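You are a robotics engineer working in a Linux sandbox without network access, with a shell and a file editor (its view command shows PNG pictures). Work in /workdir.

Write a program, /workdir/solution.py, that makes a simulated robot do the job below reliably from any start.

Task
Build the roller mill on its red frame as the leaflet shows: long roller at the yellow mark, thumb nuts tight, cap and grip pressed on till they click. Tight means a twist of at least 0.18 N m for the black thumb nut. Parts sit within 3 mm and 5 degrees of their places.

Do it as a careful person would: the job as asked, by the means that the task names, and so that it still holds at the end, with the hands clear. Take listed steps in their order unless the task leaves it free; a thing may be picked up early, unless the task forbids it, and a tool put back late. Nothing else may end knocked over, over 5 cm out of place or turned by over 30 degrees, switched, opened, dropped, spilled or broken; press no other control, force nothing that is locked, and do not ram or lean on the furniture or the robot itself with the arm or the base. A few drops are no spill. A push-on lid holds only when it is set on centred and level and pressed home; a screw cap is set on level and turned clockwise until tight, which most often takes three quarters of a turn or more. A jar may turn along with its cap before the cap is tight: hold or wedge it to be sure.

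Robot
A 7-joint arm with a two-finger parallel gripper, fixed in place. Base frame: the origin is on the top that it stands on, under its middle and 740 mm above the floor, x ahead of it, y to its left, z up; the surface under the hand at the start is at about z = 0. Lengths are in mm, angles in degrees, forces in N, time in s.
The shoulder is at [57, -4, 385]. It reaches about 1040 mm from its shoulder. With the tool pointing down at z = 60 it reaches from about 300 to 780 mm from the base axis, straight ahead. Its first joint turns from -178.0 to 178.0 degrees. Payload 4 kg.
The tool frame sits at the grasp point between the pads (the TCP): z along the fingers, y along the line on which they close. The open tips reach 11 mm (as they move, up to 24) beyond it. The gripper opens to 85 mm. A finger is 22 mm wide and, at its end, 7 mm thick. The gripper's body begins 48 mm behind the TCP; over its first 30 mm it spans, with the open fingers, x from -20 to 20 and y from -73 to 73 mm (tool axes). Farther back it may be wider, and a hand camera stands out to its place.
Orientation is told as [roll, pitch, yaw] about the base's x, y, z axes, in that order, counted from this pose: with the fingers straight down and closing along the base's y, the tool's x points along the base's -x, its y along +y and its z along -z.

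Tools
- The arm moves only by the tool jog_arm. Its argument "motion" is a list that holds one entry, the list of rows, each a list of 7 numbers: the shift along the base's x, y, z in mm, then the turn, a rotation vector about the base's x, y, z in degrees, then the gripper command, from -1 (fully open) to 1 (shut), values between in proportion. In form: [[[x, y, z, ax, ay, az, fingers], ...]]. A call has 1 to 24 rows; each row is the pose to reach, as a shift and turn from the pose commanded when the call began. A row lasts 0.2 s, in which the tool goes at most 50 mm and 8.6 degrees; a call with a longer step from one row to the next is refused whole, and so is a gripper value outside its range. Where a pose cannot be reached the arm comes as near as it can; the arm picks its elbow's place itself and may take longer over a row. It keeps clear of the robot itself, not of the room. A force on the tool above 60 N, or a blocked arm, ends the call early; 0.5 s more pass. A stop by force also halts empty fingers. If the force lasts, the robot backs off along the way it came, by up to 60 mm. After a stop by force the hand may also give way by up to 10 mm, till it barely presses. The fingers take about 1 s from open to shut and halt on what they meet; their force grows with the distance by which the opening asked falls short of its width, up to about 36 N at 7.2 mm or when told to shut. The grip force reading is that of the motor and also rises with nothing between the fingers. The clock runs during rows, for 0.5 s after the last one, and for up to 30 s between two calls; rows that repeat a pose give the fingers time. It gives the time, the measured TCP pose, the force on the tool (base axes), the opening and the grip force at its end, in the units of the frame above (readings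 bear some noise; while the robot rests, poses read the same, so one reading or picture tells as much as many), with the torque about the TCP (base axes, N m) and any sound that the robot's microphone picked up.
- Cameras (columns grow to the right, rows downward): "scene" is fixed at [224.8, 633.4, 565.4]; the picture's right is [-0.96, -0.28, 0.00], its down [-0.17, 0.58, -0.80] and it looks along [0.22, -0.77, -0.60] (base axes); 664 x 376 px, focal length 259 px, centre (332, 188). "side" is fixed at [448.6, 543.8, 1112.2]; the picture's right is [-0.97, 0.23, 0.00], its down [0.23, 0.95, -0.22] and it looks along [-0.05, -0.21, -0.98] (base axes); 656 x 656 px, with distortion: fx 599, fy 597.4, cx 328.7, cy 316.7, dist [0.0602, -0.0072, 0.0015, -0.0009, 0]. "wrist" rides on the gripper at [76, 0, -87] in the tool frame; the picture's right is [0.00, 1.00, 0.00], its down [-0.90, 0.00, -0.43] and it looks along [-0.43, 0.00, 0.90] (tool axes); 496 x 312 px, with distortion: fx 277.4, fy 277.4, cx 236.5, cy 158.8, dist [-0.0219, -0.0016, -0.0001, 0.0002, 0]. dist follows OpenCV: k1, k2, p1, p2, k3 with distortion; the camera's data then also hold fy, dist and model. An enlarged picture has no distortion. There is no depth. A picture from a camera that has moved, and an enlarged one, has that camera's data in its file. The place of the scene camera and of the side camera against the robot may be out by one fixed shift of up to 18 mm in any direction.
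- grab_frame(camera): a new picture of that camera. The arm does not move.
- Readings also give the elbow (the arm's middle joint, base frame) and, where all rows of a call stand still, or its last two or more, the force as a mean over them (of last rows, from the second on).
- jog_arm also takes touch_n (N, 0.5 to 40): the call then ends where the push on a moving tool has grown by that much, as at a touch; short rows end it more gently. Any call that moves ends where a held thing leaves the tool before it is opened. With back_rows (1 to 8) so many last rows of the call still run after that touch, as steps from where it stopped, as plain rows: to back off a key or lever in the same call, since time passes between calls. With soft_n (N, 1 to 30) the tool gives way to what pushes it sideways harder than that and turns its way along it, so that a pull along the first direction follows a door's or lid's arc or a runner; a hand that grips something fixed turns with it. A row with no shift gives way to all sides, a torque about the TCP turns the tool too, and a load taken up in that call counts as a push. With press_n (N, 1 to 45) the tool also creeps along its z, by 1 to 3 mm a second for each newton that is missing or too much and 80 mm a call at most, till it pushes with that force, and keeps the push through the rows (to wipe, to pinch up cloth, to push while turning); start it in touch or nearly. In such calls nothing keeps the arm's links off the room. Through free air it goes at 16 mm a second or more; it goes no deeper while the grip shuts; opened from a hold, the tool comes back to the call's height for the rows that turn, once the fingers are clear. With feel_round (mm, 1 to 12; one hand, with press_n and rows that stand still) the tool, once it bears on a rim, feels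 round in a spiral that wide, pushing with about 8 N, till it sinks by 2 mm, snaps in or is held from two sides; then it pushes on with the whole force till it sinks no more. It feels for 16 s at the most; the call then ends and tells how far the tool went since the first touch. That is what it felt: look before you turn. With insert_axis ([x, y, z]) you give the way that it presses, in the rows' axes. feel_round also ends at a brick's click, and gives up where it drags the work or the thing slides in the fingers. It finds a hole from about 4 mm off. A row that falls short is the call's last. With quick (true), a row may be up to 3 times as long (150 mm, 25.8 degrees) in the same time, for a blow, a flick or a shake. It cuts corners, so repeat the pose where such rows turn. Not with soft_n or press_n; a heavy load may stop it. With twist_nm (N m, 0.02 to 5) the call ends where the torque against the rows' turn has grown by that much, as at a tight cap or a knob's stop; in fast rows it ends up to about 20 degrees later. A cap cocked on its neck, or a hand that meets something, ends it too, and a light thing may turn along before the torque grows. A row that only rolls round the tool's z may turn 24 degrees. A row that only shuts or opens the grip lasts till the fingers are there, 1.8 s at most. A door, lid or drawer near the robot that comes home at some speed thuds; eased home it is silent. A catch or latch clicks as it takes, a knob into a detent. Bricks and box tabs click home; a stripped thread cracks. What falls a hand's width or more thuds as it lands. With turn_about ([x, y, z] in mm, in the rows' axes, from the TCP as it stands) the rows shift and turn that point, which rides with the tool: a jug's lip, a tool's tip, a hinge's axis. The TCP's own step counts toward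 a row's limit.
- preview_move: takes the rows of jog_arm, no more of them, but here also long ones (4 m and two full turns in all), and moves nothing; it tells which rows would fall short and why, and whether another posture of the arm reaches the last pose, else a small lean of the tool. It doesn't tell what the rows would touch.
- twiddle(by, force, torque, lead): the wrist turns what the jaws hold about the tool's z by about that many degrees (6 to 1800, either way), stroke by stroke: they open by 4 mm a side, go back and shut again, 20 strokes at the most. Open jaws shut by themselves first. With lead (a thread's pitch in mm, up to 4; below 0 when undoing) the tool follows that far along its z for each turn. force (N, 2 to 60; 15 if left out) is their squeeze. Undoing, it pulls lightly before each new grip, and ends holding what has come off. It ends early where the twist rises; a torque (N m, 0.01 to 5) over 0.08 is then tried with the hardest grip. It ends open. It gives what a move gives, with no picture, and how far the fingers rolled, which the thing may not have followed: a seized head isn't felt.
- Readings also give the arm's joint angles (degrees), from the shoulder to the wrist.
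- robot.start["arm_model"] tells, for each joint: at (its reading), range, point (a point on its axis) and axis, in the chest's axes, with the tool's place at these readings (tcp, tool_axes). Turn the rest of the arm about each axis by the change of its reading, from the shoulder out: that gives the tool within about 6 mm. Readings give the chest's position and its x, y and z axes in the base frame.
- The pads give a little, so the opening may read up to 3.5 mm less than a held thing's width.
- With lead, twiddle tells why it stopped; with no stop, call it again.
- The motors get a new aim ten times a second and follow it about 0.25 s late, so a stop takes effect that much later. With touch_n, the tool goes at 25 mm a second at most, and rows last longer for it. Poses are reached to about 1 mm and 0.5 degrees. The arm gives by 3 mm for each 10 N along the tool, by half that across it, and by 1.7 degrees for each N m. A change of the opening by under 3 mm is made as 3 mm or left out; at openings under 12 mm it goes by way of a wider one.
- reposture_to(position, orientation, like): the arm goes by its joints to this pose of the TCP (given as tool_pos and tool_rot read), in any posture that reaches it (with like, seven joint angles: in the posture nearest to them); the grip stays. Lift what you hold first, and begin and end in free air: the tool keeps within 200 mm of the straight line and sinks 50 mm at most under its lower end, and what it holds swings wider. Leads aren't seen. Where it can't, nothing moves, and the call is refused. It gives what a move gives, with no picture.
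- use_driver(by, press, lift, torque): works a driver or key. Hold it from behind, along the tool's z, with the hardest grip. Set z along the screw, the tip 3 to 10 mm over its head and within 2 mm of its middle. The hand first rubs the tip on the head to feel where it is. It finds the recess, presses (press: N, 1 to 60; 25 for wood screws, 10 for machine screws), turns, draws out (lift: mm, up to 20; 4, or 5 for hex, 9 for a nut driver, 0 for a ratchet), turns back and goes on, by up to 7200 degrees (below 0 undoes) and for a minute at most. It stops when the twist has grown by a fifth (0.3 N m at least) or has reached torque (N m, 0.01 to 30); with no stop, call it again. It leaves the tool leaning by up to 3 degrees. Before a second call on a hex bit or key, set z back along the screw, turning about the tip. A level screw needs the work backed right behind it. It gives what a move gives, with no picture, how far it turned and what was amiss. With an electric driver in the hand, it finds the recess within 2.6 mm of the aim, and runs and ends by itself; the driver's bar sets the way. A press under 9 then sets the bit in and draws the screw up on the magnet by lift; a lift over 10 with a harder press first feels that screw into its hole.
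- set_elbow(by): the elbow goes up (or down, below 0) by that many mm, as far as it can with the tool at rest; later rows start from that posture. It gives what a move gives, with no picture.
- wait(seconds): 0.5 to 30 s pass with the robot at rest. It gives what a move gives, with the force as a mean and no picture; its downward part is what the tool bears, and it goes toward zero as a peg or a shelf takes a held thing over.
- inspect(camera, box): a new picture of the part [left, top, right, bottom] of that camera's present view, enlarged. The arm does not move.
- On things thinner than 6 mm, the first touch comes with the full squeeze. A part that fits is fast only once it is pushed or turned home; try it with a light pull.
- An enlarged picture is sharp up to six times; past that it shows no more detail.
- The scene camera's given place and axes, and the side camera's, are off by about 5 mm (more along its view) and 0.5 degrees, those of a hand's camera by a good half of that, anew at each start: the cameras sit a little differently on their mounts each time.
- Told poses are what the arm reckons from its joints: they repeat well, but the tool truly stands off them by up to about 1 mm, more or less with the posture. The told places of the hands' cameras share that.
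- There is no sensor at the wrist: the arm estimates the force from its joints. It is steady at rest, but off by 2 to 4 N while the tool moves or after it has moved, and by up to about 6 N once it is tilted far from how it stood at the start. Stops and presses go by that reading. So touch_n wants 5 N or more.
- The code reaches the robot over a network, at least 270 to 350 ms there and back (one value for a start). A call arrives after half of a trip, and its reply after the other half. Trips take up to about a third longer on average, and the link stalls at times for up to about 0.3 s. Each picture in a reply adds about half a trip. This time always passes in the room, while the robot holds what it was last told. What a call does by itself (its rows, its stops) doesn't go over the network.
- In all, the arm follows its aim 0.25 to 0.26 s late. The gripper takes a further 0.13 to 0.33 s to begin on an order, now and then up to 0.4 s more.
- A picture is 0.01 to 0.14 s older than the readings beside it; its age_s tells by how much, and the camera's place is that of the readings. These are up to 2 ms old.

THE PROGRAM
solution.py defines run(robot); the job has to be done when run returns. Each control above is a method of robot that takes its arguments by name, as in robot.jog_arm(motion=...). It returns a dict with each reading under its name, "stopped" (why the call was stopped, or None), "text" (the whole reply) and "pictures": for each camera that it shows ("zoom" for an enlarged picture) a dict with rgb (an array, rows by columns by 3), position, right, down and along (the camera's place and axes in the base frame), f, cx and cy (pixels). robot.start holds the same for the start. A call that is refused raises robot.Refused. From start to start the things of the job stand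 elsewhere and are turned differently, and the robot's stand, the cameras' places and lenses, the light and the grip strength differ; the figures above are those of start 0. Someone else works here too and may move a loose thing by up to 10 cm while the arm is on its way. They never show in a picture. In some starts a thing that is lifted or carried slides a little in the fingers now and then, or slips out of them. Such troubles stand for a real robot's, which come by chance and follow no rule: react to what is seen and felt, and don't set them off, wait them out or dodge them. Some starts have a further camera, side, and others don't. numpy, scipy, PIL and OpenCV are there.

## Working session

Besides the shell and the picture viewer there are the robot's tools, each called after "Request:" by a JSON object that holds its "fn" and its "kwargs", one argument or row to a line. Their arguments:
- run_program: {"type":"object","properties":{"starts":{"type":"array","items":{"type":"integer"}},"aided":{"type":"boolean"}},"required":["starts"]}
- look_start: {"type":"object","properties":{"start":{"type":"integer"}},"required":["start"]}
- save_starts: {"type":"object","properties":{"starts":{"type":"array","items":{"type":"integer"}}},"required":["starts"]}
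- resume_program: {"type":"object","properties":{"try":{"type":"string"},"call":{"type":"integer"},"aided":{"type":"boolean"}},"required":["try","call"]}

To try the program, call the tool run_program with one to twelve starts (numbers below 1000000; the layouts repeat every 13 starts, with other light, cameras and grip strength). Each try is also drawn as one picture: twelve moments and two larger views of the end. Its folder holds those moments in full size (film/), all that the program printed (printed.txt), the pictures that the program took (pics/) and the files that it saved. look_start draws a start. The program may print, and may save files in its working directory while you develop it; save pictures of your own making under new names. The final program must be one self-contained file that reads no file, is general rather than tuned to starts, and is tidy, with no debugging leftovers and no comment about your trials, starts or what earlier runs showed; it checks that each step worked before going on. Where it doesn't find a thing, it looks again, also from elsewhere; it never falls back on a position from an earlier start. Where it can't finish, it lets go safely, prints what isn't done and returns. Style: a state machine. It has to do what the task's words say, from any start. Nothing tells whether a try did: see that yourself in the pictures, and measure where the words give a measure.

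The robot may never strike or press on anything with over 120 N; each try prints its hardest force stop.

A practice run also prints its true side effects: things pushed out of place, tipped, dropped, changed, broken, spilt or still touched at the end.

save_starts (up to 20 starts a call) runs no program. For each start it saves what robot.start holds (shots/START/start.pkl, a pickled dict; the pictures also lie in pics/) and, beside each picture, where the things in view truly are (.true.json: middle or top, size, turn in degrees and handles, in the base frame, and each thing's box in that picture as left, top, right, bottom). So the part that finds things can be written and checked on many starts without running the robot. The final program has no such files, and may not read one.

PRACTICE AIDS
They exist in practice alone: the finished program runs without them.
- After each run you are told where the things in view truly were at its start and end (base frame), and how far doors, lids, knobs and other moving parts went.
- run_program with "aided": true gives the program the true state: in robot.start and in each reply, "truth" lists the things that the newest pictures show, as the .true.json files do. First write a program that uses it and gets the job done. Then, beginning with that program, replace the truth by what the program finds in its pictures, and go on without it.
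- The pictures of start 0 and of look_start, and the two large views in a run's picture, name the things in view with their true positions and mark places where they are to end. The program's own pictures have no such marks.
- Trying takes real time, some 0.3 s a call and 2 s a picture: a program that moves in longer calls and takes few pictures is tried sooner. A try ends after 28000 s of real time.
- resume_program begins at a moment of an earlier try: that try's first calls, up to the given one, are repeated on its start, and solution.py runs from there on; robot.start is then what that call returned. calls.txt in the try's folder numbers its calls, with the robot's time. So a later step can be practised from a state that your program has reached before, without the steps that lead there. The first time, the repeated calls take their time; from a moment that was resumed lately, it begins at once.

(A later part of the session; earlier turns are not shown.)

```bash
cd /workdir; cat src/d_*.py src/e_*.py src/f_*.py
```

```text
# ---------------------------------------------------------------- pictures and edge fitting


class View:
    """An undistorted picture and the pose of its camera (x right, y down, z along)."""

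    def __init__(self, picture, told=None, correction=np.eye(4)):
        axes = np.array([picture["right"], picture["down"], picture["along"]]).T
        self.told = rigid(Rotation.from_matrix(axes).as_matrix(), picture["position"]) if told is None else told
        self.correct(correction)
        self.rgb = np.asarray(picture["rgb"], np.float32)
        self.focal, self.centre = picture["f"], np.array([picture["cx"], picture["cy"]]) - 0.5
        self.size = np.array(self.rgb.shape[1::-1])
        self.hand = []  # the fingers, where they are in the picture
        self.fields = {}

    def correct(self, correction):
        self.pose = self.told @ correction
        self.eye = self.pose[:3, 3]
        vars(self).pop("ground", None)

    def two_tone(self, mask):
        """The same view with a mask in place of its picture."""
        view = copy(self)
        view.rgb, view.fields = np.dstack([mask * np.float32(100) + 50] * 3), {}
        return view

    def pixels(self, in_camera):
        return in_camera[:, :2] / np.maximum(in_camera[:, 2:], 1.0) * self.focal + self.centre

    def project(self, points):
        return self.pixels(apply(inverse(self.pose), np.atleast_2d(points)))

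    def covers(self, pixels, border=3):
        return np.all((pixels > border) & (pixels < self.size - 1 - border), axis=-1)

    def on_level(self, pixels, z):
        """The points at this height that pixels show."""
        rays = (np.asarray(pixels) - self.centre) / self.focal @ self.pose[:3, :2].T + self.pose[:3, 2]
        return self.eye + rays * (z - self.eye[2]) / np.minimum(rays[..., 2:], -0.02)

    @cached_property
    def ground(self):
        """For each pixel, the point that it would show of a bare table."""
        return self.on_level(np.dstack(np.meshgrid(*map(np.arange, self.size))), 0.0)

    @cached_property
    def blueness(self):
        """About 0.4 on the table, 0 on grey things, below -0.3 on warm ones."""
        smooth = cv2.GaussianBlur(self.rgb, (0, 0), 0.9) + 10
        return np.log(smooth[..., 2] / smooth[..., 0])

    def covered(self, blockers, grow):
        """The pixels in which these things stand before the table."""
        ground = self.ground[::2, ::2]
        coarse = hidden(blockers, ground.reshape(-1, 3), self.eye, grow).reshape(ground.shape[:2])
        return coarse.repeat(2, 0).repeat(2, 1)[:self.size[1], :self.size[0]]

    def field(self, blur):
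        """The colour structure tensor (xx, yy, xy), in units of the picture's grain."""
        if blur not in self.fields:
            smooth = cv2.GaussianBlur(np.sqrt(self.rgb + 6), (0, 0), blur)
            gx, gy = cv2.Scharr(smooth, -1, 1, 0) / 32, cv2.Scharr(smooth, -1, 0, 1) / 32
            tensor = np.dstack([(gx * gx).sum(2), (gy * gy).sum(2), (gx * gy).sum(2)])
            grain = 6 * np.median(tensor[..., 0] + tensor[..., 1]) + (0.08 / blur) ** 2
            self.fields[blur] = (tensor / grain).astype(np.float32)
        return self.fields[blur]


def sample(image, pixels):
    pixels = np.atleast_3d(pixels.astype(np.float32)) if pixels.ndim == 3 else pixels.astype(np.float32)[:, None]
    return cv2.remap(image, pixels, None, cv2.INTER_LINEAR, borderMode=cv2.BORDER_CONSTANT)


def hidden(blockers, points, eye, grow=0.4):
    """Whether any of the (shape, pose) pairs lies between each point and the eye."""
    covered = np.zeros(len(points), bool)
    for shape, pose in blockers:
        local, own_eye = apply(inverse(pose), points), apply(inverse(pose), eye)
        middle, radius = shape.ball
        rays = unit(local - own_eye)
        near = ~covered & (norm(np.cross(rays, middle - own_eye)) < radius + grow)
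        if near.any():
            covered[near] = shape.hides(local[near], own_eye, grow)
    return covered


def seen_edges(view, shape, in_camera, blockers=()):
    """The shape's unhidden edge points, their pixels and their normals in the picture."""
    points, tangents = shape.edges(inverse(in_camera)[:3, 3])
    pixels = view.pixels(apply(in_camera, points))
    along = unit(view.pixels(apply(in_camera, points + 0.2 * tangents)) - pixels)
    free = view.covers(pixels)
    free[free] = ~hidden([*blockers, *view.hand], apply(view.pose @ in_camera, points[free]), view.eye)
    return points[free], pixels[free], along[free, ::-1] * (1, -1)


def edge_offsets(view, pixels, normals, reach):
    """How far along each normal the likeliest edge lies, and how clear it is (0 to 1)."""
    offsets = np.arange(-np.ceil(2 * reach) - 1, np.ceil(2 * reach) + 1.5, 1.0)
    tensor = sample(view.field(1.0), pixels[:, None] + offsets[:, None] * normals[:, None])
    nx, ny = normals[:, :1], normals[:, 1:]
    across = np.maximum(tensor[..., 0] * nx * nx + tensor[..., 1] * ny * ny + 2 * tensor[..., 2] * nx * ny, 0)
    total = tensor[..., 0] + tensor[..., 1]
    strength = np.sqrt(across)
    before, here, after = strength[:, :-2], strength[:, 1:-1], strength[:, 2:]
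    clear = (across / (total + 1) * (across / (total + 1e-6)) ** 3)[:, 1:-1] * ((here >= before) & (here > after))
    place = offsets[1:-1] + np.clip(0.5 * (before - after) / np.minimum(before - 2 * here + after, -1e-6), -0.5, 0.5)
    best = np.argmax(clear * (here + 1e-6) ** 0.25 * np.exp(-0.5 * (place / reach) ** 2), axis=1)
    rows = np.arange(len(pixels))
    return place[rows, best], clear[rows, best]


def adjust(terms, spread, reaches=(4, 3, 2, 1.5, 1.2, 1, 1)):
    """Finds the parameters that lay models on their edges.

    A term is (view, shape, function from the parameters to the shape's pose in the camera, blockers);
    spread tells how far each parameter may lie from zero. Gives the parameters and each term's match.
    """
    spread = np.asarray(spread, float)
    values, matches = np.zeros(len(spread)), []
    for reach in reaches:
        normal, right, matches = np.diag(spread ** -2.0), -values * spread ** -2.0, []
        for view, shape, place, blockers in terms:
            points, pixels, normals = seen_edges(view, shape, place(values), blockers)
            if len(points) < 8:
                matches.append(0.0)
                continue
            offsets, clear = edge_offsets(view, pixels, normals, reach)
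            slopes = np.array([np.sum((view.pixels(apply(place(values + 0.01 * e), points)) - pixels) * normals, 1) / 0.01
                               for e in np.eye(len(spread))]).T
            weights = clear / (1 + (offsets / (0.7 * reach)) ** 2) ** 2 * min(1, 150 / len(points)) / reach ** 2
            normal += slopes.T @ (slopes * weights[:, None])
            right += slopes.T @ (offsets * weights)
            matches.append(float(np.mean(clear * np.exp(-0.5 * (offsets / 1.2) ** 2))))
        values = values + np.linalg.solve(normal, right)
    return values, matches


def locate(views, shape, pose, spread, blockers=(), reaches=(4, 3, 2, 1.5, 1.2, 1, 1), axes=np.eye(4)):
    """Shifts and turns a pose, along these axes, till the shape fits the pictures. Gives it and its match."""
    pivot = rigid(axes[:3, :3], apply(pose, shape.ball[0]))
    from_pivot = inverse(pivot) @ pose
    terms = [(view, shape, lambda six, to_view=inverse(view.pose) @ pivot: to_view @ nudge(six) @ from_pivot, blockers)
             for view in views]
    six, matches = adjust(terms, np.maximum(spread, 1e-3), reaches)
    return pivot @ nudge(six) @ from_pivot, float(np.mean(matches))


def best(fits):
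    """The (pose, match) with the best match."""
    return max(fits, key=lambda pair: pair[1], default=(None, 0.0))


def slide(view, shape, pose, reach, blockers=(), blur=1.6):
    """Slides the shape on its level by up to reach (mm) to where it fits best. Gives the score and the pose."""
    points, pixels, normals = seen_edges(view, shape, inverse(view.pose) @ pose, blockers)
    if len(pixels) < 12:
        return 0.0, pose
    every = max(1, len(pixels) // 160)
    pixels, normals = pixels[::every], normals[::every]
    stride = max(1, int(blur))
    span = int(min(reach * view.focal / norm(pose[:3, 3] - view.eye), 250) / stride) + 1
    tensor = view.field(blur)[::stride, ::stride]
    total = tensor[..., 0] + tensor[..., 1] + 2
    cosine, sine = (np.pad(part / total, span + 1) for part in (tensor[..., 0] - tensor[..., 1], 2 * tensor[..., 2]))
    score = np.zeros((2 * span + 1, 2 * span + 1), np.float32)
    for (u, v), (nx, ny) in zip(np.rint(pixels / stride).astype(int) + 1, normals.astype(np.float32)):
        window = np.s_[v:v + 2 * span + 1, u:u + 2 * span + 1]
        score += (nx * nx - ny * ny) * cosine[window] + 2 * nx * ny * sine[window]
    v, u = np.unravel_index(np.argmax(score), score.shape)
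    middle = apply(pose, points.mean(0))
    moved = view.on_level(view.project(middle)[0] + (np.array([u, v]) - span) * stride, middle[2])
    return float(score[v, u] / len(pixels)), shift(*(moved - middle)) @ pose


# ---------------------------------------------------------------- the arm's kinematics

SHOULDER = np.array([60.0, 0.0, 385.0])
LINKS = (420.8, 314.4, 309.5)
JOINT_LOW = np.array([-175, -126, -175, 10, -175, -117, -175])
JOINT_HIGH = np.array([120, 126, 175, 145, 175, 117, 175])  # the first joint stops short of the stand's pole
JOINT_SIGNS = np.array([1, 1, -1, 1, -1, 1, -1])
HALF_TURN = np.diag([-1.0, -1.0, 1.0])


def euler(order, *angles):
    return Rotation.from_euler(order, np.stack(np.broadcast_arrays(*angles), -1), degrees=True).as_matrix()


def skeleton(joints):
    """The elbow, the wrist and the tool's pose at these joint angles."""
    q = np.asarray(joints) * JOINT_SIGNS
    upper = euler("ZYZ", *q[:3])
    fore = upper @ euler("YZ", q[3], 0)
    tool = fore @ euler("ZYZ", *q[4:]) @ HALF_TURN
    elbow = SHOULDER + LINKS[0] * upper[:, 2]
    wrist = elbow + LINKS[1] * fore[:, 2]
    return elbow, wrist, rigid(tool, wrist + LINKS[2] * tool[:, 2])


def postures(poses, swivel):
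    """Joint angles for each tool pose with the third joint at swivel, and how awkward they are (inf: out of reach)."""
    upper, fore, hand = LINKS
    reach = poses[:, :3, 3] - hand * poses[:, :3, 2] - SHOULDER
    bend = np.arccos(np.clip((norm(reach) ** 2 - upper ** 2 - fore ** 2) / (2 * upper * fore), -1, 1))
    ahead, aside = fore * np.sin(bend) * np.cos(np.radians(swivel)), -fore * np.sin(bend) * np.sin(np.radians(swivel))
    radius = norm(reach[:, :2])
    level = np.sqrt(np.maximum(radius ** 2 - aside ** 2, 0))
    q1 = wrap(bearing(reach.T) - np.degrees(np.arctan2(aside, level)))
    q2 = np.degrees(np.arctan2(level, reach[:, 2]) - np.arctan2(ahead, upper + fore * np.cos(bend)))
    q4 = np.degrees(bend)
    rest = (euler("ZYZ", q1, q2, -swivel) @ euler("YZ", q4, 0)).transpose(0, 2, 1) @ poses[:, :3, :3] @ HALF_TURN
    sign = np.where(rest[:, 0, 2] < -0.2, -1, 1)
    q5 = np.degrees(np.arctan2(-sign * rest[:, 1, 2], sign * rest[:, 0, 2]))
    q6 = sign * np.degrees(np.arccos(np.clip(rest[:, 2, 2], -1, 1)))
    q7 = np.degrees(np.arctan2(-sign * rest[:, 2, 1], -sign * rest[:, 2, 0]))
    joints = np.stack([q1, q2, np.full(len(poses), swivel), q4, q5, q6, q7], 1)
    room = np.minimum(joints - JOINT_LOW, JOINT_HIGH - joints) - (8, 4, 8, 3, 15, 2, 15)
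    strain = (abs(swivel) / 40 + (q5 / 70) ** 2 + (q7 / 110) ** 4 + np.maximum(30 - abs(q6), 0) / 6
              + np.sum(np.maximum(1.5 - room / 10, 0), axis=1))
    return joints, np.where((room.min(1) > 0) & (level > 60) & (abs(q6) > 12), strain, np.inf)


# ---------------------------------------------------------------- what is known of the room

FREE_AIR = 18.0  # the room that hand and load keep on their long ways
LINK_RADIUS = 47.0


class World:
    """The things found so far, and the table as far as it has been seen."""

    def __init__(self):
        self.things = [Thing(STAND, np.eye(4), loose=False)]
        self.table = np.zeros((0, 3))  # its outline, anticlockwise
        self.walls = np.zeros((0, 4))
        self.unknown_below = 290.0  # the height under which unseen things may stand
        self.refused = []  # postures
        self.clutter = []  # places where something was seen that is no part of the job
        self.add_table(STAND.corners * (1, 1, 0))

    def all(self, kind):
        return [thing for thing in self.things if thing.kind is kind]

    def one(self, kind):
        return next(iter(self.all(kind)), None)

    def loose(self, kind=None):
        return [thing for thing in self.things if thing.loose and kind in (None, thing.kind)]

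    def tops(self):
        return self.all(FRAME) + self.all(TRAY)

    def blockers(self, *skip):
        return [(thing.kind.shape, thing.pose) for thing in self.things if thing not in skip]

    def add_table(self, points):
        """Widens the known table. Behind the frame and at both ends, what lies beyond it counts as wall."""
        points = np.vstack([self.table, points])
        self.table = points[cv2.convexHull(points[:, :2].astype(np.float32), returnPoints=False).ravel()]
        frame = self.one(FRAME)
        if frame:
            along, front = frame.pose[:3, 0] * (1, 1, 0), frame.pose[:3, 1] * (1, 1, 0)
            self.walls = np.array([[*way, -(self.table @ way).min()] for way in (front, along, -along)])

    def inside_table(self, points):
        """How far each point lies within the table's outline."""
        outline = self.table[:, :2].astype(np.float32)
        return np.array([cv2.pointPolygonTest(outline, (float(x), float(y)), True) for x, y, _ in points])

    def level(self, point):
        """The height of the table, the tray or the frame's board under this point."""
        for thing in self.tops():
            tops = [high[2] for low, high in thing.kind.shape.blocks[:2]
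                    if np.all(abs(apply(inverse(thing.pose), point)[:2] - (low + high)[:2] / 2) < (high - low)[:2] / 2)]
            if tops:
                return thing.pose[2, 3] + max(tops)
        return 0.0

    def bears(self, thing, level):
        """Whether a thing can rest there, at this level, without being inside another one."""
        under = [self.level(thing.middle + 5 * heading(a)) for a in range(0, 360, 90)]
        inside = any(other.kind.shape.distance(apply(inverse(other.pose), [thing.middle]))[0] < 0 for other in self.things
                     if norm(other.middle - thing.middle) < norm(other.kind.size))
        return level in under and not inside and self.inside_table([thing.middle])[0] > 3

    def clearance(self, points, skip=(), wary=0.0, enough=FREE_AIR, table=True):
        """How far the points stay from everything; wary adds to the berth of what is not firmly placed."""
        columns = np.ascontiguousarray(points.T)
        low, high = columns.min(1), columns.max(1)
        least = min(enough, low[2] - self.unknown_below) if table else enough
        if len(self.walls):
            least = min(least, ((self.walls[:, :3] @ columns).min(1) + self.walls[:, 3]).min() - 9)
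        for thing in self.things:
            kind = thing.kind
            berth = kind.berth + (1.5 if thing.loose else 0) + (wary if thing.loose or kind.berth else 0)
            middle, half = thing.middle, abs(thing.pose[:3, :3]) @ kind.size / 2 + max(least + berth, 0)
            if thing not in skip and np.all(middle + half > low) and np.all(middle - half < high):
                near = points[np.all(abs(columns - middle[:, None]) < half[:, None], axis=0)]
                if len(near):
                    least = min(least, kind.shape.distance(apply(inverse(thing.pose), near)).min() - berth)
        return least

    def link_room(self, joints):
        """How far the arm's links stay from everything."""
        if any(abs(joints - refused)[:4].max() < 10 for refused in self.refused):
            return -LINK_RADIUS
        elbow, wrist, tool = skeleton(joints)
        ends = (SHOULDER, elbow), (elbow, wrist), (wrist, apply(tool, (0, 0, -220)))
        points = np.vstack([np.linspace(a, b, 9)[2:] for a, b in ends])
        return self.clearance(points, enough=LINK_RADIUS + FREE_AIR) - LINK_RADIUS

    def posture(self, *poses):
        """The easiest joint angles for the first pose with which the arm also reaches the others, or None."""
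        for swivel in (0, -30, 30, -60, 60, -90, 90):
            joints, strain = postures(np.array(poses), swivel)
            if (np.isfinite(strain).all() and np.all(np.ptp(joints, axis=0) < [70] * 6 + [200])
                    and all(self.link_room(each) >= FREE_AIR - 2 for each in joints)):
                return joints[0]
        return None


def easiness(poses):
    """For each tool pose, the least strain with which the arm reaches it."""
    return np.min([postures(poses, swivel)[1] for swivel in (0, -30, 30, -60, 60, -90, 90)], axis=0)
```

```bash
cd /workdir; cat src/g_*.py src/h_*.py
```

```text
# ---------------------------------------------------------------- the arm

DOWN = np.diag([-1.0, 1.0, -1.0])
WIDE_OPEN = 85.0
EASY_RADIUS = 480.0


class Trouble(Exception):
    """Something did not go as planned; the state machine takes stock and goes on."""


def hand_turn(yaw, lean=0.0):
    """The tool pointing down, leant about the line on which the fingers close; above 0 the camera sinks."""
    return spin(z=yaw) @ spin(y=-lean) @ rigid(DOWN)


def waypoints(pose, joints):
    """Postures above and round a pose, and toward the middle of the arm's reach, by which a way may lead."""
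    inward = unit(pose[:3, 3] * (1, 1, 0)) * (EASY_RADIUS - norm(pose[:2, 3]))
    upright = turned_about(pose, pose[:3, 3], swing(pose[:3, 2], -UP))
    poses = np.array([shift(*inward * share + UP * rise) @ start
                      for start, share, rise in product((pose, upright), (0, 0.3, 1), (25, 60, 110, 170, 250, 350))]
                     + [shift(*heading(way) * far + UP * rise) @ pose
                        for way, (far, rise) in product(range(0, 360, 45), ((45, 30), (45, 110), (140, 60)))])
    return np.vstack([found[np.isfinite(strain)] for found, strain in (postures(poses, swivel) for swivel in (joints[2], 0))])


class Arm:
    def __init__(self, robot, world):
        self.robot, self.world = robot, world
        self.load = None  # the held thing
        self.hold = None  # its pose in the tool's frame
        self.heard_click = False
        self.read(robot.start)
        self.aim, self.opening = self.pose, self.gap

    def read(self, reply):
        turn = Rotation.from_euler("xyz", reply["tool_rot"], degrees=True).as_matrix()
        self.pose = rigid(turn @ DOWN, reply["tool_pos"])
        self.joints, self.force = np.array(reply["joint angles"]), np.array(reply["wrist_force"])
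        self.gap, self.text = reply["finger_gap"], reply["text"]
        self.heard_click |= "click" in self.text
        self.at_rest = False
        note("   read", reply["t"], self.pose[:3, 3], "F", self.force, "gap", self.gap, reply["stopped"] or "", extra(self.text))  #D
        if self.load:
            self.load.pose = self.pose @ self.hold
        return reply["stopped"]

    def rest(self):
        """Lets the arm come to rest, so that the readings hold for the next pictures."""
        if not self.at_rest:
            self.read(self.robot.wait(seconds=0.5))
            self.at_rest = True

    def jog(self, rows, **options):
        fingers_at = float(np.clip(1 - 2 * self.opening / WIDE_OPEN, -1, 1))
        return self.read(self.robot.jog_arm(motion=[[[*map(float, row), fingers_at] for row in rows]], **options))

    def line(self, goal, pace=25.0, **options):
        """Moves straight, by pace mm a row; tells whether it got there."""
        while True:
            start = self.aim
            move = np.r_[goal[:3, 3] - start[:3, 3], rotvec(goal @ inverse(start))]
            count = int(max(norm(move[:3]) / pace, norm(move[3:]) / min(6, pace))) + 1
            rows = np.outer(np.arange(1, min(count, 24) + 1) / count, move)
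            stopped = self.jog(rows, **options)
            self.aim = shift(*rows[-1, :3]) @ turned_about(start, start[:3, 3], spin(*rows[-1, 3:]))
            if stopped or norm((self.pose - self.aim)[:3, 3]) > 5 or norm(rotvec(self.pose @ inverse(self.aim))) > 3:
                self.aim = self.pose
                return False
            if count <= 24:
                return True

    def go(self, goal, pace=25.0, **options):
        if not self.line(goal, pace, **options):
            raise Trouble("the hand was stopped on its way")

    def settle(self, goal):
        """Goes to a pose and takes out the error that the readings still show."""
        self.go(goal, 4, touch_n=12)
        for _ in range(2):
            self.rest()
            note("    settle", (goal - self.pose)[:3, 3], rotvec(goal @ inverse(self.pose)))  #D
            if norm((goal - self.pose)[:3, 3]) > 0.3:
                self.go(goal @ inverse(self.pose) @ self.aim, 0.3)

    def grip(self, opening):
        self.opening = opening
        self.jog(np.zeros((4, 6)))

    def outline(self):
        """Points on the hand and its load, in the tool's frame."""
        points = hand_points(round(self.gap))
        return np.vstack([points, apply(self.hold, self.load.kind.shape.skin)]) if self.load else points

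    def route(self, pose, joints, margin):
        """The shortest way to a posture that keeps this far from all known things, as a list of postures, or None."""
        world, points = self.world, self.outline()[::2]

        def room(posture, hand):
            return min(world.clearance(apply(hand, points), (self.load,)), world.link_room(posture))

        ends = [(room(posture, hand), hand[:3, 3]) for posture, hand in ((self.joints, self.pose), (joints, pose))]

        def free(posture):
            hand = skeleton(posture)[2]
            return room(posture, hand) >= min(margin, *(there - 4 + 0.1 * norm(hand[:3, 3] - at) for there, at in ends))

        @lru_cache(maxsize=None)
        def clear(a, b):
            between = np.linspace(stops[a], stops[b], int(lengths[a, b] / 2) + 1)[1:-1]
            return all(map(free, chain(between[4::8], between)))

        stops = np.vstack([waypoints(self.pose, self.joints), waypoints(pose, joints)])
        stops = stops[np.unique(np.rint(stops / 3), return_index=True, axis=0)[1]]
        stops = np.array([self.joints, joints, *filter(free, stops)])
        lengths = norm((stops[:, None] - stops) * (1, 1, 1, 1, 0.6, 0.6, 0.2)) + 6
        for _ in range(800):
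            toward = dijkstra(lengths, indices=1, return_predecessors=True)[1]
            path = [0]
            while toward[path[-1]] >= 0:
                path.append(toward[path[-1]])
            if path[-1] != 1:
                break
            blocked = next((leg for leg in zip(path, path[1:]) if not clear(*leg)), None)
            if blocked is None:
                return list(stops[path])
            lengths[blocked] = lengths[blocked[::-1]] = np.inf
        return None

    def travel(self, pose, joints):
        """Goes by the joints to a pose in free air; tells whether it found a way there."""
        route = self.route(pose, joints, FREE_AIR - 4) or self.route(pose, joints, FREE_AIR / 3)
        if not route:
            note("  no route to", pose[:3, 3], joints)  #D
            return False
        note("  travel", len(route) - 1, "legs to", pose[:3, 3], joints, [skeleton(q)[2][:3, 3].round().tolist() for q in route[1:-1]])  #D
        stops = [q for a, b in zip(route, route[1:]) for q in np.linspace(a, b, int(abs(b - a)[:6].max() / 55) + 2)[1:]]
        return all(self.swing_to(skeleton(stop)[2], stop) for stop in stops[:-1]) and self.swing_to(pose, joints)

    def swing_to(self, pose, joints):
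        """Moves by the joints; a posture that the robot refuses is left out of later plans."""
        angles = Rotation.from_matrix(pose[:3, :3] @ DOWN).as_euler("xyz", degrees=True)
        try:
            stopped = self.read(self.robot.reposture_to(position=pose[:3, 3].tolist(), orientation=angles.tolist(),
                                                        like=joints.tolist()))
        except self.robot.Refused:
            note("  REFUSED", self.joints, "->", joints)  #D
            self.world.refused.append(joints)
            return False
        self.aim = self.pose if stopped else pose
        if stopped:
            raise Trouble("the arm was stopped on its way")
        return True


# ---------------------------------------------------------------- the hand camera


class Camera:
    def __init__(self, robot, arm):
        self.robot, self.arm = robot, arm
        self.correction = np.eye(4)  # from the told pose of the camera to its true one
        self.lens = View(robot.start["pictures"]["wrist"])
        self.mount = inverse(arm.pose) @ self.lens.told

    def on_hand(self):
        return self.mount @ self.correction

    def look(self, points=None, margin=0.0, finest=4.5):
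        """A picture of all that the camera sees, or of these points, enlarged to at most so many pixels a mm."""
        self.arm.rest()
        size = self.lens.size
        middle, zoom = size / 2, 1.0
        if points is not None:
            in_camera = apply(inverse(self.arm.pose @ self.on_hand()), np.atleast_2d(points))
            pixels = np.clip(self.lens.pixels(in_camera), 0, size)
            scale = self.lens.focal / max(in_camera[:, 2].mean(), 60)
            span = np.ptp(pixels, axis=0) + 2 * margin * scale + 1
            middle, zoom = (pixels.min(0) + pixels.max(0)) / 2, np.clip(min(*size / span, finest / scale), 1, 5.95)
        half = size / zoom / 2
        middle = np.clip(middle, half, size - half)
        box = [int(round(edge)) for edge in (*(middle - half), *(middle + half))]
        reply = self.robot.inspect(camera="wrist", box=box)
        view = View(reply["pictures"]["zoom"], self.arm.pose @ self.mount, self.correction)
        view.given = View(reply["pictures"]["zoom"]).told  #D
        view.hand = [(fingers(round(self.arm.gap, 1)), self.arm.pose)]
        keep(view, self.arm)  #D
        return view

    def viewpoints(self, target, distance, slant, facing):
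        """Poses and postures from which the camera has the target in plain view, best at this slant and facing."""
        world = self.arm.world
        options = list(product(range(0, 360, 20), (-55, -40, -25, -12, 0, 15), (1.0, 1.15, 1.35)))
        poses, costs = [], []
        for yaw, lean, farther in options:
            pose = hand_turn(yaw, lean) @ shift(*-apply(self.mount, (0, -0.1 * distance, distance * farther)))
            poses.append(shift(*target) @ pose)
            costs.append(abs(abs(lean + 25) - slant) / 12 + 8 * (farther - 1) + (lean < -30)
                         + (0 if facing is None else abs(wrap(yaw - facing)) / 15))
        poses = np.array(poses)
        costs = np.array(costs) + easiness(poses) + norm(rotvec_between(poses, self.arm.pose)) / 180
        around = np.asarray(target) + [(0, 0, 10), (25, 0, 10), (-25, 0, 10), (0, 25, 10), (0, -25, 10)]
        tall = [(thing.kind.shape, thing.pose) for thing in world.things if thing.kind.berth]
        for pose in poses[np.argsort(costs)[:np.isfinite(costs).sum()]]:
            if (not hidden(tall, around, apply(pose, CAMERA_ON_HAND)).any()
                    and world.clearance(apply(pose, self.arm.outline()), (self.arm.load,)) >= FREE_AIR):
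                joints = world.posture(pose)
                if joints is not None:
                    yield pose, joints

    def go_see(self, target, distance, slant=0.0, facing=None):
        """Takes the camera to a viewpoint; tells whether there was one."""
        return any(self.arm.travel(*place) for place in islice(self.viewpoints(target, distance, slant, facing), 5))


# ---------------------------------------------------------------- finding things

SURVEY_DISTANCE = 460.0
GOOD_MATCH = 0.4  # the share of a model's edges that the picture has to show
ON_TOP = (3, 3, 0.1, 0, 0, 4)  # how far a resting thing may be from where it is thought to be
COARSE = (8, 6, 4, 3, 2, 1.5, 1.2, 1, 1)


def opened(mask, size):
    return cv2.morphologyEx(mask.astype(np.uint8), cv2.MORPH_OPEN, np.ones((size, size), np.uint8)) > 0


def patches(mask):
    """The connected patches of a mask, largest first."""
    count, labels, stats, _ = cv2.connectedComponentsWithStats(mask.astype(np.uint8))
    return [labels == k for k in sorted(range(1, count), key=lambda k: -stats[k, cv2.CC_STAT_AREA])[:40]]


def silhouette(view, shape, pose):
    mask = np.zeros(view.size[::-1], np.uint8)
    for hull in shape.hulls:
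        cv2.fillConvexPoly(mask, cv2.convexHull(np.rint(view.project(apply(pose, hull))).astype(np.int32)), 1)
    return mask > 0


def lies(kind, tilt):
    """The turns about the upright at which a resting thing has to be tried."""
    period = kind.period if tilt in (0, 180) else 360
    return steps(0, period, np.clip(420 / norm(kind.size), 3, 14))[:-1] if period else [0]


def recognise(view, pixel, reach, kinds, world):
    """The things that may rest within reach (mm) of what a pixel shows, as (score, thing), best first."""
    blockers, found = world.blockers(), []
    free = ~view.covered(blockers + view.hand, 0) | view.covered([(t.kind.shape, t.pose) for t in world.tops()], 0)
    for kind, tilt in [(kind, tilt) for kind in kinds for tilt in kind.tilts]:
        rest = kind.resting(tilt)
        height = apply(rest, kind.middle)[2]
        levels = {world.level(view.on_level(pixel, height + 14) + reach * heading(a)) for a in range(0, 360, 45)}
        slid = []
        for level, yaw in product(levels | {0.0}, lies(kind, tilt)):
            pose = shift(*view.on_level(pixel, level + height) - UP * height) @ spin(z=yaw) @ rest
            score, pose = slide(view, kind.shape, pose, reach + 0.25 * norm(kind.size), blur=2.0)
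            if world.bears(Thing(kind, pose), level):
                slid.append((score, pose))
        for _, pose in sorted(slid, key=lambda pair: -pair[0])[:3]:
            pose, match = locate([view], kind.shape, pose, (2, 2, 0.5, 0, 0, 6), blockers)
            mask = silhouette(view, kind.shape, pose)
            inner = view.blueness[mask & free]
            if len(inner) > 0.45 * mask.sum() and view.covers(view.project(apply(pose, kind.corners)), -5).all():
                coloured = np.mean(inner < -0.2) if kind.warm else np.mean(inner > -0.3)
                if kind.black:
                    coloured *= np.mean(view.rgb[mask & free][:, 2] < 0.85 * np.median(view.rgb[..., 2]))
                solid = 1 if kind in MIRRORS else np.mean(inner < 0.3)
                score = match * min(1, coloured + 0.25) * min(1, solid + 0.25) * (1 if tilt < 180 else 0.92)
                found.append((score, Thing(kind, pose)))
    return sorted(found, key=lambda pair: -pair[0])


class Finder:
    def __init__(self, robot, world, arm, camera):
        self.robot, self.world, self.arm, self.camera = robot, world, arm, camera
        self.blue = 0.4  # the table's blueness
        self.leads = []  # places that are worth a second look

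    def table_in_scene(self):
        """The middle of the table within the arm's reach, as the fixed camera shows it."""
        view = View(self.robot.start["pictures"]["scene"])
        points = view.ground[opened(view.blueness > 0.22, 5) & ~view.covered(self.world.blockers(), 25)]
        cells = np.unique(np.rint(points[abs(norm(points) - 520) < 220] / 30), axis=0) * 30
        return cells.mean(0) if len(cells) else self.arm.pose[:3, 3] * (1, 1, 0)

    def overview(self):
        """A wide picture, which also tells how far the table reaches."""
        view = self.camera.look()
        free = ~view.covered(view.hand + self.world.blockers(), 5) & (norm(view.ground - view.eye) < 1200)
        blue = view.blueness[free & (view.blueness > 0.2)]
        if len(blue) > 10000:
            self.blue = float(np.median(blue))
        for patch in patches(opened(free & (view.blueness > 0.65 * self.blue), 5)):
            if patch.sum() > 1500:
                self.world.add_table(view.ground[patch])
        return view

    def unexplained(self, view, odd):
        """Those of the odd pixels that lie within the table's outline and show no known thing."""
        ground = view.ground[::2, ::2]
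        outline = self.world.table[:, :2]
        inside = np.ones(ground.shape[:2], bool)
        for a, b in zip(outline, np.roll(outline, -1, axis=0)):
            inside &= (ground[..., :2] - a) @ unit((a[1] - b[1], b[0] - a[0])) > 5
        return opened(odd & inside.repeat(2, 0).repeat(2, 1) & ~view.covered(view.hand + self.world.blockers(), 3.5), 3)

    def survey(self, focus, study, done, slant=8.0):
        """Looks over the table, from the focus outward, and studies each picture until done() holds."""
        grid = np.array([(x, y, 0.0) for x, y in product(range(-870, 900, 30), repeat=2) if np.hypot(x, y) < 920])
        target, visited, self.leads = focus * (1, 1, 0), [], []
        while not done() and target is not None and len(visited) < 20:
            visited.append(target)
            grid = grid[norm(grid - target) > 45]
            if self.camera.go_see(target, SURVEY_DISTANCE, slant):
                view = self.overview()
                study(view)
                screens = view.hand + self.world.blockers(*self.world.loose(), *self.world.tops())
                grid = grid[~view.covers(view.project(grid), 30) | (norm(grid - view.eye) > 650)
                            | hidden(screens, grid, view.eye, 8)]
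            todo = grid[self.world.inside_table(grid) > 10]
            todo = todo[~hidden([(STAND.shape, np.eye(4))], todo, (0, 0, 1e5))]
            if len(todo):
                target = todo[np.argmax((norm(todo[:, None] - todo) < 160) @ np.exp(-norm(todo - focus) / 250))]
            else:
                settled = np.array(visited + [thing.middle * (1, 1, 0) for thing in self.world.loose()])
                target = min((lead for lead in self.leads if norm(settled - lead).min() > 40),
                             key=lambda lead: norm(lead - focus), default=None)
        return done()

    def find_parts(self, view, kinds):
        """Recognises what stands out from the table in a wide picture; what stays unclear becomes a lead."""
        tensor = view.field(1.0)
        edgy = cv2.dilate(np.uint8(tensor[..., 0] + tensor[..., 1] > 5), np.ones((5, 5), np.uint8)) > 0
        level = cv2.morphologyEx(cv2.GaussianBlur(view.blueness, (0, 0), 2), cv2.MORPH_CLOSE, np.ones((25, 25), np.uint8))
        odd = edgy & (view.blueness < np.maximum(0.25 * self.blue, np.minimum(level, self.blue) - 0.14))
        cut_off = view.covered(view.hand, 7) | ~np.pad(np.ones(view.size[::-1] - 8, bool), 4)
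        for _ in range(30):
            patch = next(iter(patches(self.unexplained(view, odd))), None)
            if patch is None or not kinds():
                return
            points = view.on_level(np.argwhere(patch)[:, ::-1], 10)
            area = patch.sum() * (norm(points.mean(0) - view.eye) / view.focal) ** 2
            if area < 90:
                return
            warm = np.mean(view.blueness[patch] < -0.25)
            likely = [kind for kind in kinds() if (warm > 0.15 if kind.warm else warm < 0.7)]
            if area > 16000 or norm(points.mean(0)) > 930:
                self.world.clutter.extend(points[::len(points) // 30 + 1])
                odd &= ~patch
            elif np.any(patch & cut_off) or not self.identify(points, likely):
                self.leads.append(points.mean(0) * (1, 1, 0))
                odd &= ~patch

    def identify(self, points, kinds):
        """Looks closely at the place of these points and adds the thing that rests there, if any."""
        found, reach = [], 0.5 * norm(np.ptp(points, axis=0))
        for small, margin in ((True, 22), (False, 72)):
            sized = [kind for kind in kinds if (kind.size.max() < 50) == small]
            if sized and not (found and found[0][0] > 0.55):
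                view = self.camera.look(points, margin)
                found += recognise(view, view.project(points.mean(0))[0], reach, sized, self.world)
                found.sort(key=lambda pair: -pair[0])
        note("  identify", view.number if kinds else None, points.mean(0), [(t.kind.name, round(t.tilt), round(float(s), 2)) for s, t in found[:9:2]])  #D
        if not found or found[0][0] < GOOD_MATCH:
            return False
        thing = found[0][1]
        if thing.kind in SHAFT_ENDS and thing.tilt < 10:
            ends = {kind: self.shaft_end(Thing(kind, thing.pose), (1, 1, 0.5, 0, 0, 6))[1] for kind in SHAFT_ENDS}
            thing.kind = max(ends, key=ends.get)
            note("    ends", list(ends.values()))  #D
        self.world.things.append(thing)
        note("found", thing.kind.name, thing.middle, thing.tilt)  #D
        return True

    def search_tops(self, kinds):
        """Looks for parts that rest on the frame or the tray, where no blue lies behind them."""
        for top in self.world.tops():
            if self.camera.go_see(top.pose[:3, 3], SURVEY_DISTANCE, 12):
                low, high = top.kind.shape.blocks[0]
                for x, y in product(steps(low[0] + 20, high[0] - 20, 60), steps(low[1] + 20, high[1] - 20, 60)):
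                    corners = apply(top.pose, [(x - 25, y - 25, high[2] + 10), (x + 25, y + 25, high[2] + 10)])
                    if kinds():
                        self.identify(corners, kinds())

    def shaft_end(self, roller, spread):
        """The pose of a standing roller as the hexagon of its shaft shows it, and the match."""
        shape = SHAFT_ENDS[roller.kind]
        view = self.camera.look(apply(roller.pose, shape.points), 6, 7)
        blockers = self.world.blockers(roller)
        return best(locate([view], shape, roller.pose @ spin(z=yaw), spread, blockers, COARSE[1:]) for yaw in range(-30, 30, 10))

    def refit(self, thing, spread=ON_TOP):
        """Looks at a thing again and corrects its pose; tells whether it is still there."""
        shape, blockers = thing.kind.shape, self.world.blockers(thing)
        view = self.camera.look(thing.corners, 12)
        starts = [thing.pose] + [slide(view, shape, thing.pose @ spin(z=yaw), 9, blockers, 2.0)[1]
                                 for yaw in (range(-30, 30, 10) if thing.kind is GEAR else [0])]
        pose, match = best(locate([view], shape, start, spread, blockers, COARSE[1:]) for start in starts)
        if 180 in thing.kind.tilts and abs(wrap(thing.tilt, 90)) < 5:
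            upended = turned_about(pose, apply(pose, thing.kind.middle), spin(*180 * pose[:3, 0]))
            other, other_match = locate([view], shape, slide(view, shape, upended, 9, blockers, 2.0)[1], spread, blockers, COARSE[1:])
            note("  upended", other_match, "as it is", match)  #D
            if other_match > match + 0.03:
                pose, match = other, other_match
        note("  refit", view.number, thing.kind.name, "match", match, "by", apply(pose, thing.kind.middle) - thing.middle, rotvec(pose @ inverse(thing.pose)))  #D
        if match >= GOOD_MATCH:
            thing.pose = pose
        return match >= GOOD_MATCH

    def refit_load(self):
        """Measures how the load sits in the fingers, also where it has slid or swung; tells whether it is seen."""
        arm, thing = self.arm, self.arm.load
        shape, blockers = thing.kind.shape, self.world.blockers(thing)
        spread = (1.5, 0.4, 0.4, 0.5, 1.5, 4 if thing.kind is GEAR else 1)
        view = self.camera.look(thing.corners, 8, 7)
        pose, match = locate([view], shape, thing.pose, spread, blockers, COARSE, arm.pose)
        if match < 0.55:
            note("  load poor", view.number, match)  #D
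            wide, pads = self.camera.look(thing.corners, 30, 3), shift(z=tip(arm.gap) - 8)
            starts = [arm.pose @ shift(x, 0, z) @ pads @ spin(y=turn) @ inverse(pads) @ arm.hold
                      for x, z, turn in product((0, -4, 4), (0, -4, 4, 8), (0, -5, 5, -10, 10, -16, 16, -24, 24))]
            rough = sorted((locate([wide], shape, start, (3, 0.3, 3, 0.3, 4, 1), blockers, COARSE[:6], arm.pose) for start in starts),
                           key=lambda pair: -pair[1])
            pose, match = best([(pose, match + 0.04)] + [locate([view, wide], shape, start, spread, blockers, COARSE[2:], arm.pose)
                                                         for start, _ in rough[:5]])
        note("  load", view.number, thing.kind.name, "match", match, "by", (apply(pose, thing.kind.middle) - thing.middle) @ arm.pose[:3, :3], rotvec(pose @ inverse(thing.pose)) @ arm.pose[:3, :3], "gap", arm.gap, "F", arm.force[2])  #D
        if match > 0.3:
            thing.pose, arm.hold = pose, inverse(arm.pose) @ pose
        return match > 0.3

    def find_board(self, kind, view):
        """Looks for the frame or the tray among the large warm patches of a picture."""
        found, spread = [], (5, 5, 5 if kind is FRAME else 0.02, 0, 0, 3)
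        for patch in patches(self.unexplained(view, view.blueness < -0.3))[:3]:
            spot = view.on_level(np.argwhere(patch)[:, ::-1].mean(0), 25) * (1, 1, 0)
            if patch.sum() * (norm(spot - view.eye) / view.focal) ** 2 > 9000:
                slid = [slide(view, kind.shape, shift(*spot) @ spin(z=yaw), 90) for yaw in range(0, 360, 3)]
                for _, pose in sorted(slid, key=lambda pair: -pair[0])[:6]:
                    pose = slide(view, kind.shape, pose, 10)[1]
                    found.append(locate([view], kind.shape, pose, spread))
        pose, match = best(found)
        note("board", kind.name, sorted(round(m, 2) for _, m in found))  #D
        if match < 0.4 or not view.covers(view.project(pose[:3, 3]), 30)[0]:
            return None
        close = self.camera.look(apply(pose, kind.corners), 8)
        turns = [locate([close], kind.shape, pose @ spin(z=yaw), spread, reaches=COARSE) for yaw in (0, 180)]
        if kind is FRAME:
            colours = [sample(close.rgb, close.project(apply(pose, MARK)))[:, 0].mean(0) + 10 for pose, _ in turns]
            pose, match = turns[int(np.argmax([green / blue for _, green, blue in colours]))]
        else:
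            pose, match = best(turns)
        note("  close", pose[:3, 3], bearing(pose[:3, 0]), [m for _, m in turns])  #D
        if match < 0.35:
            return None
        self.world.things.append(Thing(kind, pose, loose=False))
        return self.world.things[-1]

    def calibrate(self):
        """Finds how the camera sits on the hand, from the finger pads and from the frame seen from all sides.

        Gives the wide pictures that were taken on the way.
        """
        frame, camera, arm = self.world.one(FRAME), self.camera, self.arm
        pads, frames, wide = [], [], []
        for opening in (66, 24):
            arm.grip(opening)
            shape = pad_sides(arm.gap)
            pads.append([(camera.look(), shape), (camera.look(apply(arm.pose, shape.points), 10), shape)])
            for view, _ in pads[-1]:
                view.hand = []
        arm.grip(WIDE_OPEN)
        for turn in (0, 90, 180, 270):
            if camera.go_see(frame.pose[:3, 3], SURVEY_DISTANCE, 25, bearing(frame.pose[:3, 0]) + turn):
                wide.append(self.overview())
                frames.append([(wide[-1], FRAME.shape), (camera.look(frame.corners, 10), FRAME.shape)])
        camera.correction, frame.pose, match = mounting(pads, frames, camera.mount, frame.pose)
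        if match < 0.3:
            raise Trouble("the camera could not be calibrated")
        for view in wide:
            view.correct(camera.correction)
        return wide

    def find_leaflet(self, views):
        """Finds the leaflet behind the frame by its outline against the table."""
        frame = self.world.one(FRAME).pose
        outlines = [view.two_tone(view.blueness > 0.45 * self.blue) for view in views]
        front = max(outlines, key=lambda view: -view.pose[:3, 2] @ frame[:3, 1])
        seeds = [frame @ shift(x, y) @ spin(z=yaw) @ spin(x=LEAFLET_LEAN)
                 for x, y, yaw in product(range(-160, 161, 80), range(-300, -130, 40), range(-18, 19, 3))]
        slid = sorted((slide(front, LEAFLET.shape, seed, 45, blur=2.5) for seed in seeds), key=lambda pair: -pair[0])
        found = [locate(outlines, LEAFLET.shape, pose, (20, 20, 0, 1, 0, 4), self.world.blockers(), COARSE, frame)
                 for _, pose in slid[:8]]
        pose, match = best(found)
        note("leaflet", (inverse(frame) @ pose)[:3, 3], rotvec(inverse(frame) @ pose), [round(m, 2) for _, m in found])  #D
        if match > 0.15:
            self.world.things.append(Thing(LEAFLET, pose, loose=False))


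def mounting(pads, frames, mount, frame_pose):
    """The camera's correction and the frame's pose that agree best with these (wide, enlarged) pairs of pictures."""
    def on_hand(correction):
        return lambda values: inverse(mount @ correction @ nudge(values[:6]))

    def on_table(told, k):
        return lambda values: (inverse(told @ correction @ nudge(values[:6]))
                               @ shift(*values[12 + 3 * k:15 + 3 * k]) @ frame_pose @ nudge(values[6:12]))

    tries = []
    for start in product(steps(-7.5, 7.5, 3), steps(-6, 6, 3), steps(-10, 10, 5)):
        values, matches = adjust([(*wide, on_hand(shift(*start)), ()) for wide, _ in pads], [3, 3, 3, 0.02, 0.02, 0.05])
        tries.append((np.mean(matches), shift(*start) @ nudge(values)))
    correction = max(tries, key=lambda pair: pair[0])[1]
    note("pads", sorted(round(m, 2) for m, _ in tries)[::-1], correction[:3, 3])  #D
    spread = np.array([0, 0, 0, 0, 0, 0, 6, 6, 6, 0.05, 0.05, 1] + [0.5] * 3 * len(frames)) + 1e-3
    for which, reaches in ((0, COARSE), (0, COARSE[4:]), (1, COARSE[3:])):
        terms = [(*pair[which], on_hand(correction), ()) for pair in pads]
        terms += [(*pair[which], on_table(pair[which][0].told, k), ()) for k, pair in enumerate(frames)]
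        values, matches = adjust(terms, spread, reaches)
        correction, frame_pose = correction @ nudge(values[:6]), frame_pose @ nudge(values[6:12])
        spread[:6] = 1, 1, 1, 0.3, 0.3, 0.3
        note("mounting", correction[:3, 3], rotvec(correction), frame_pose[:3, 3], rotvec(frame_pose), np.array(matches), values[12:])  #D
    return correction, frame_pose, min(np.mean(matches[:len(pads)]), np.mean(matches[len(pads):]))
```

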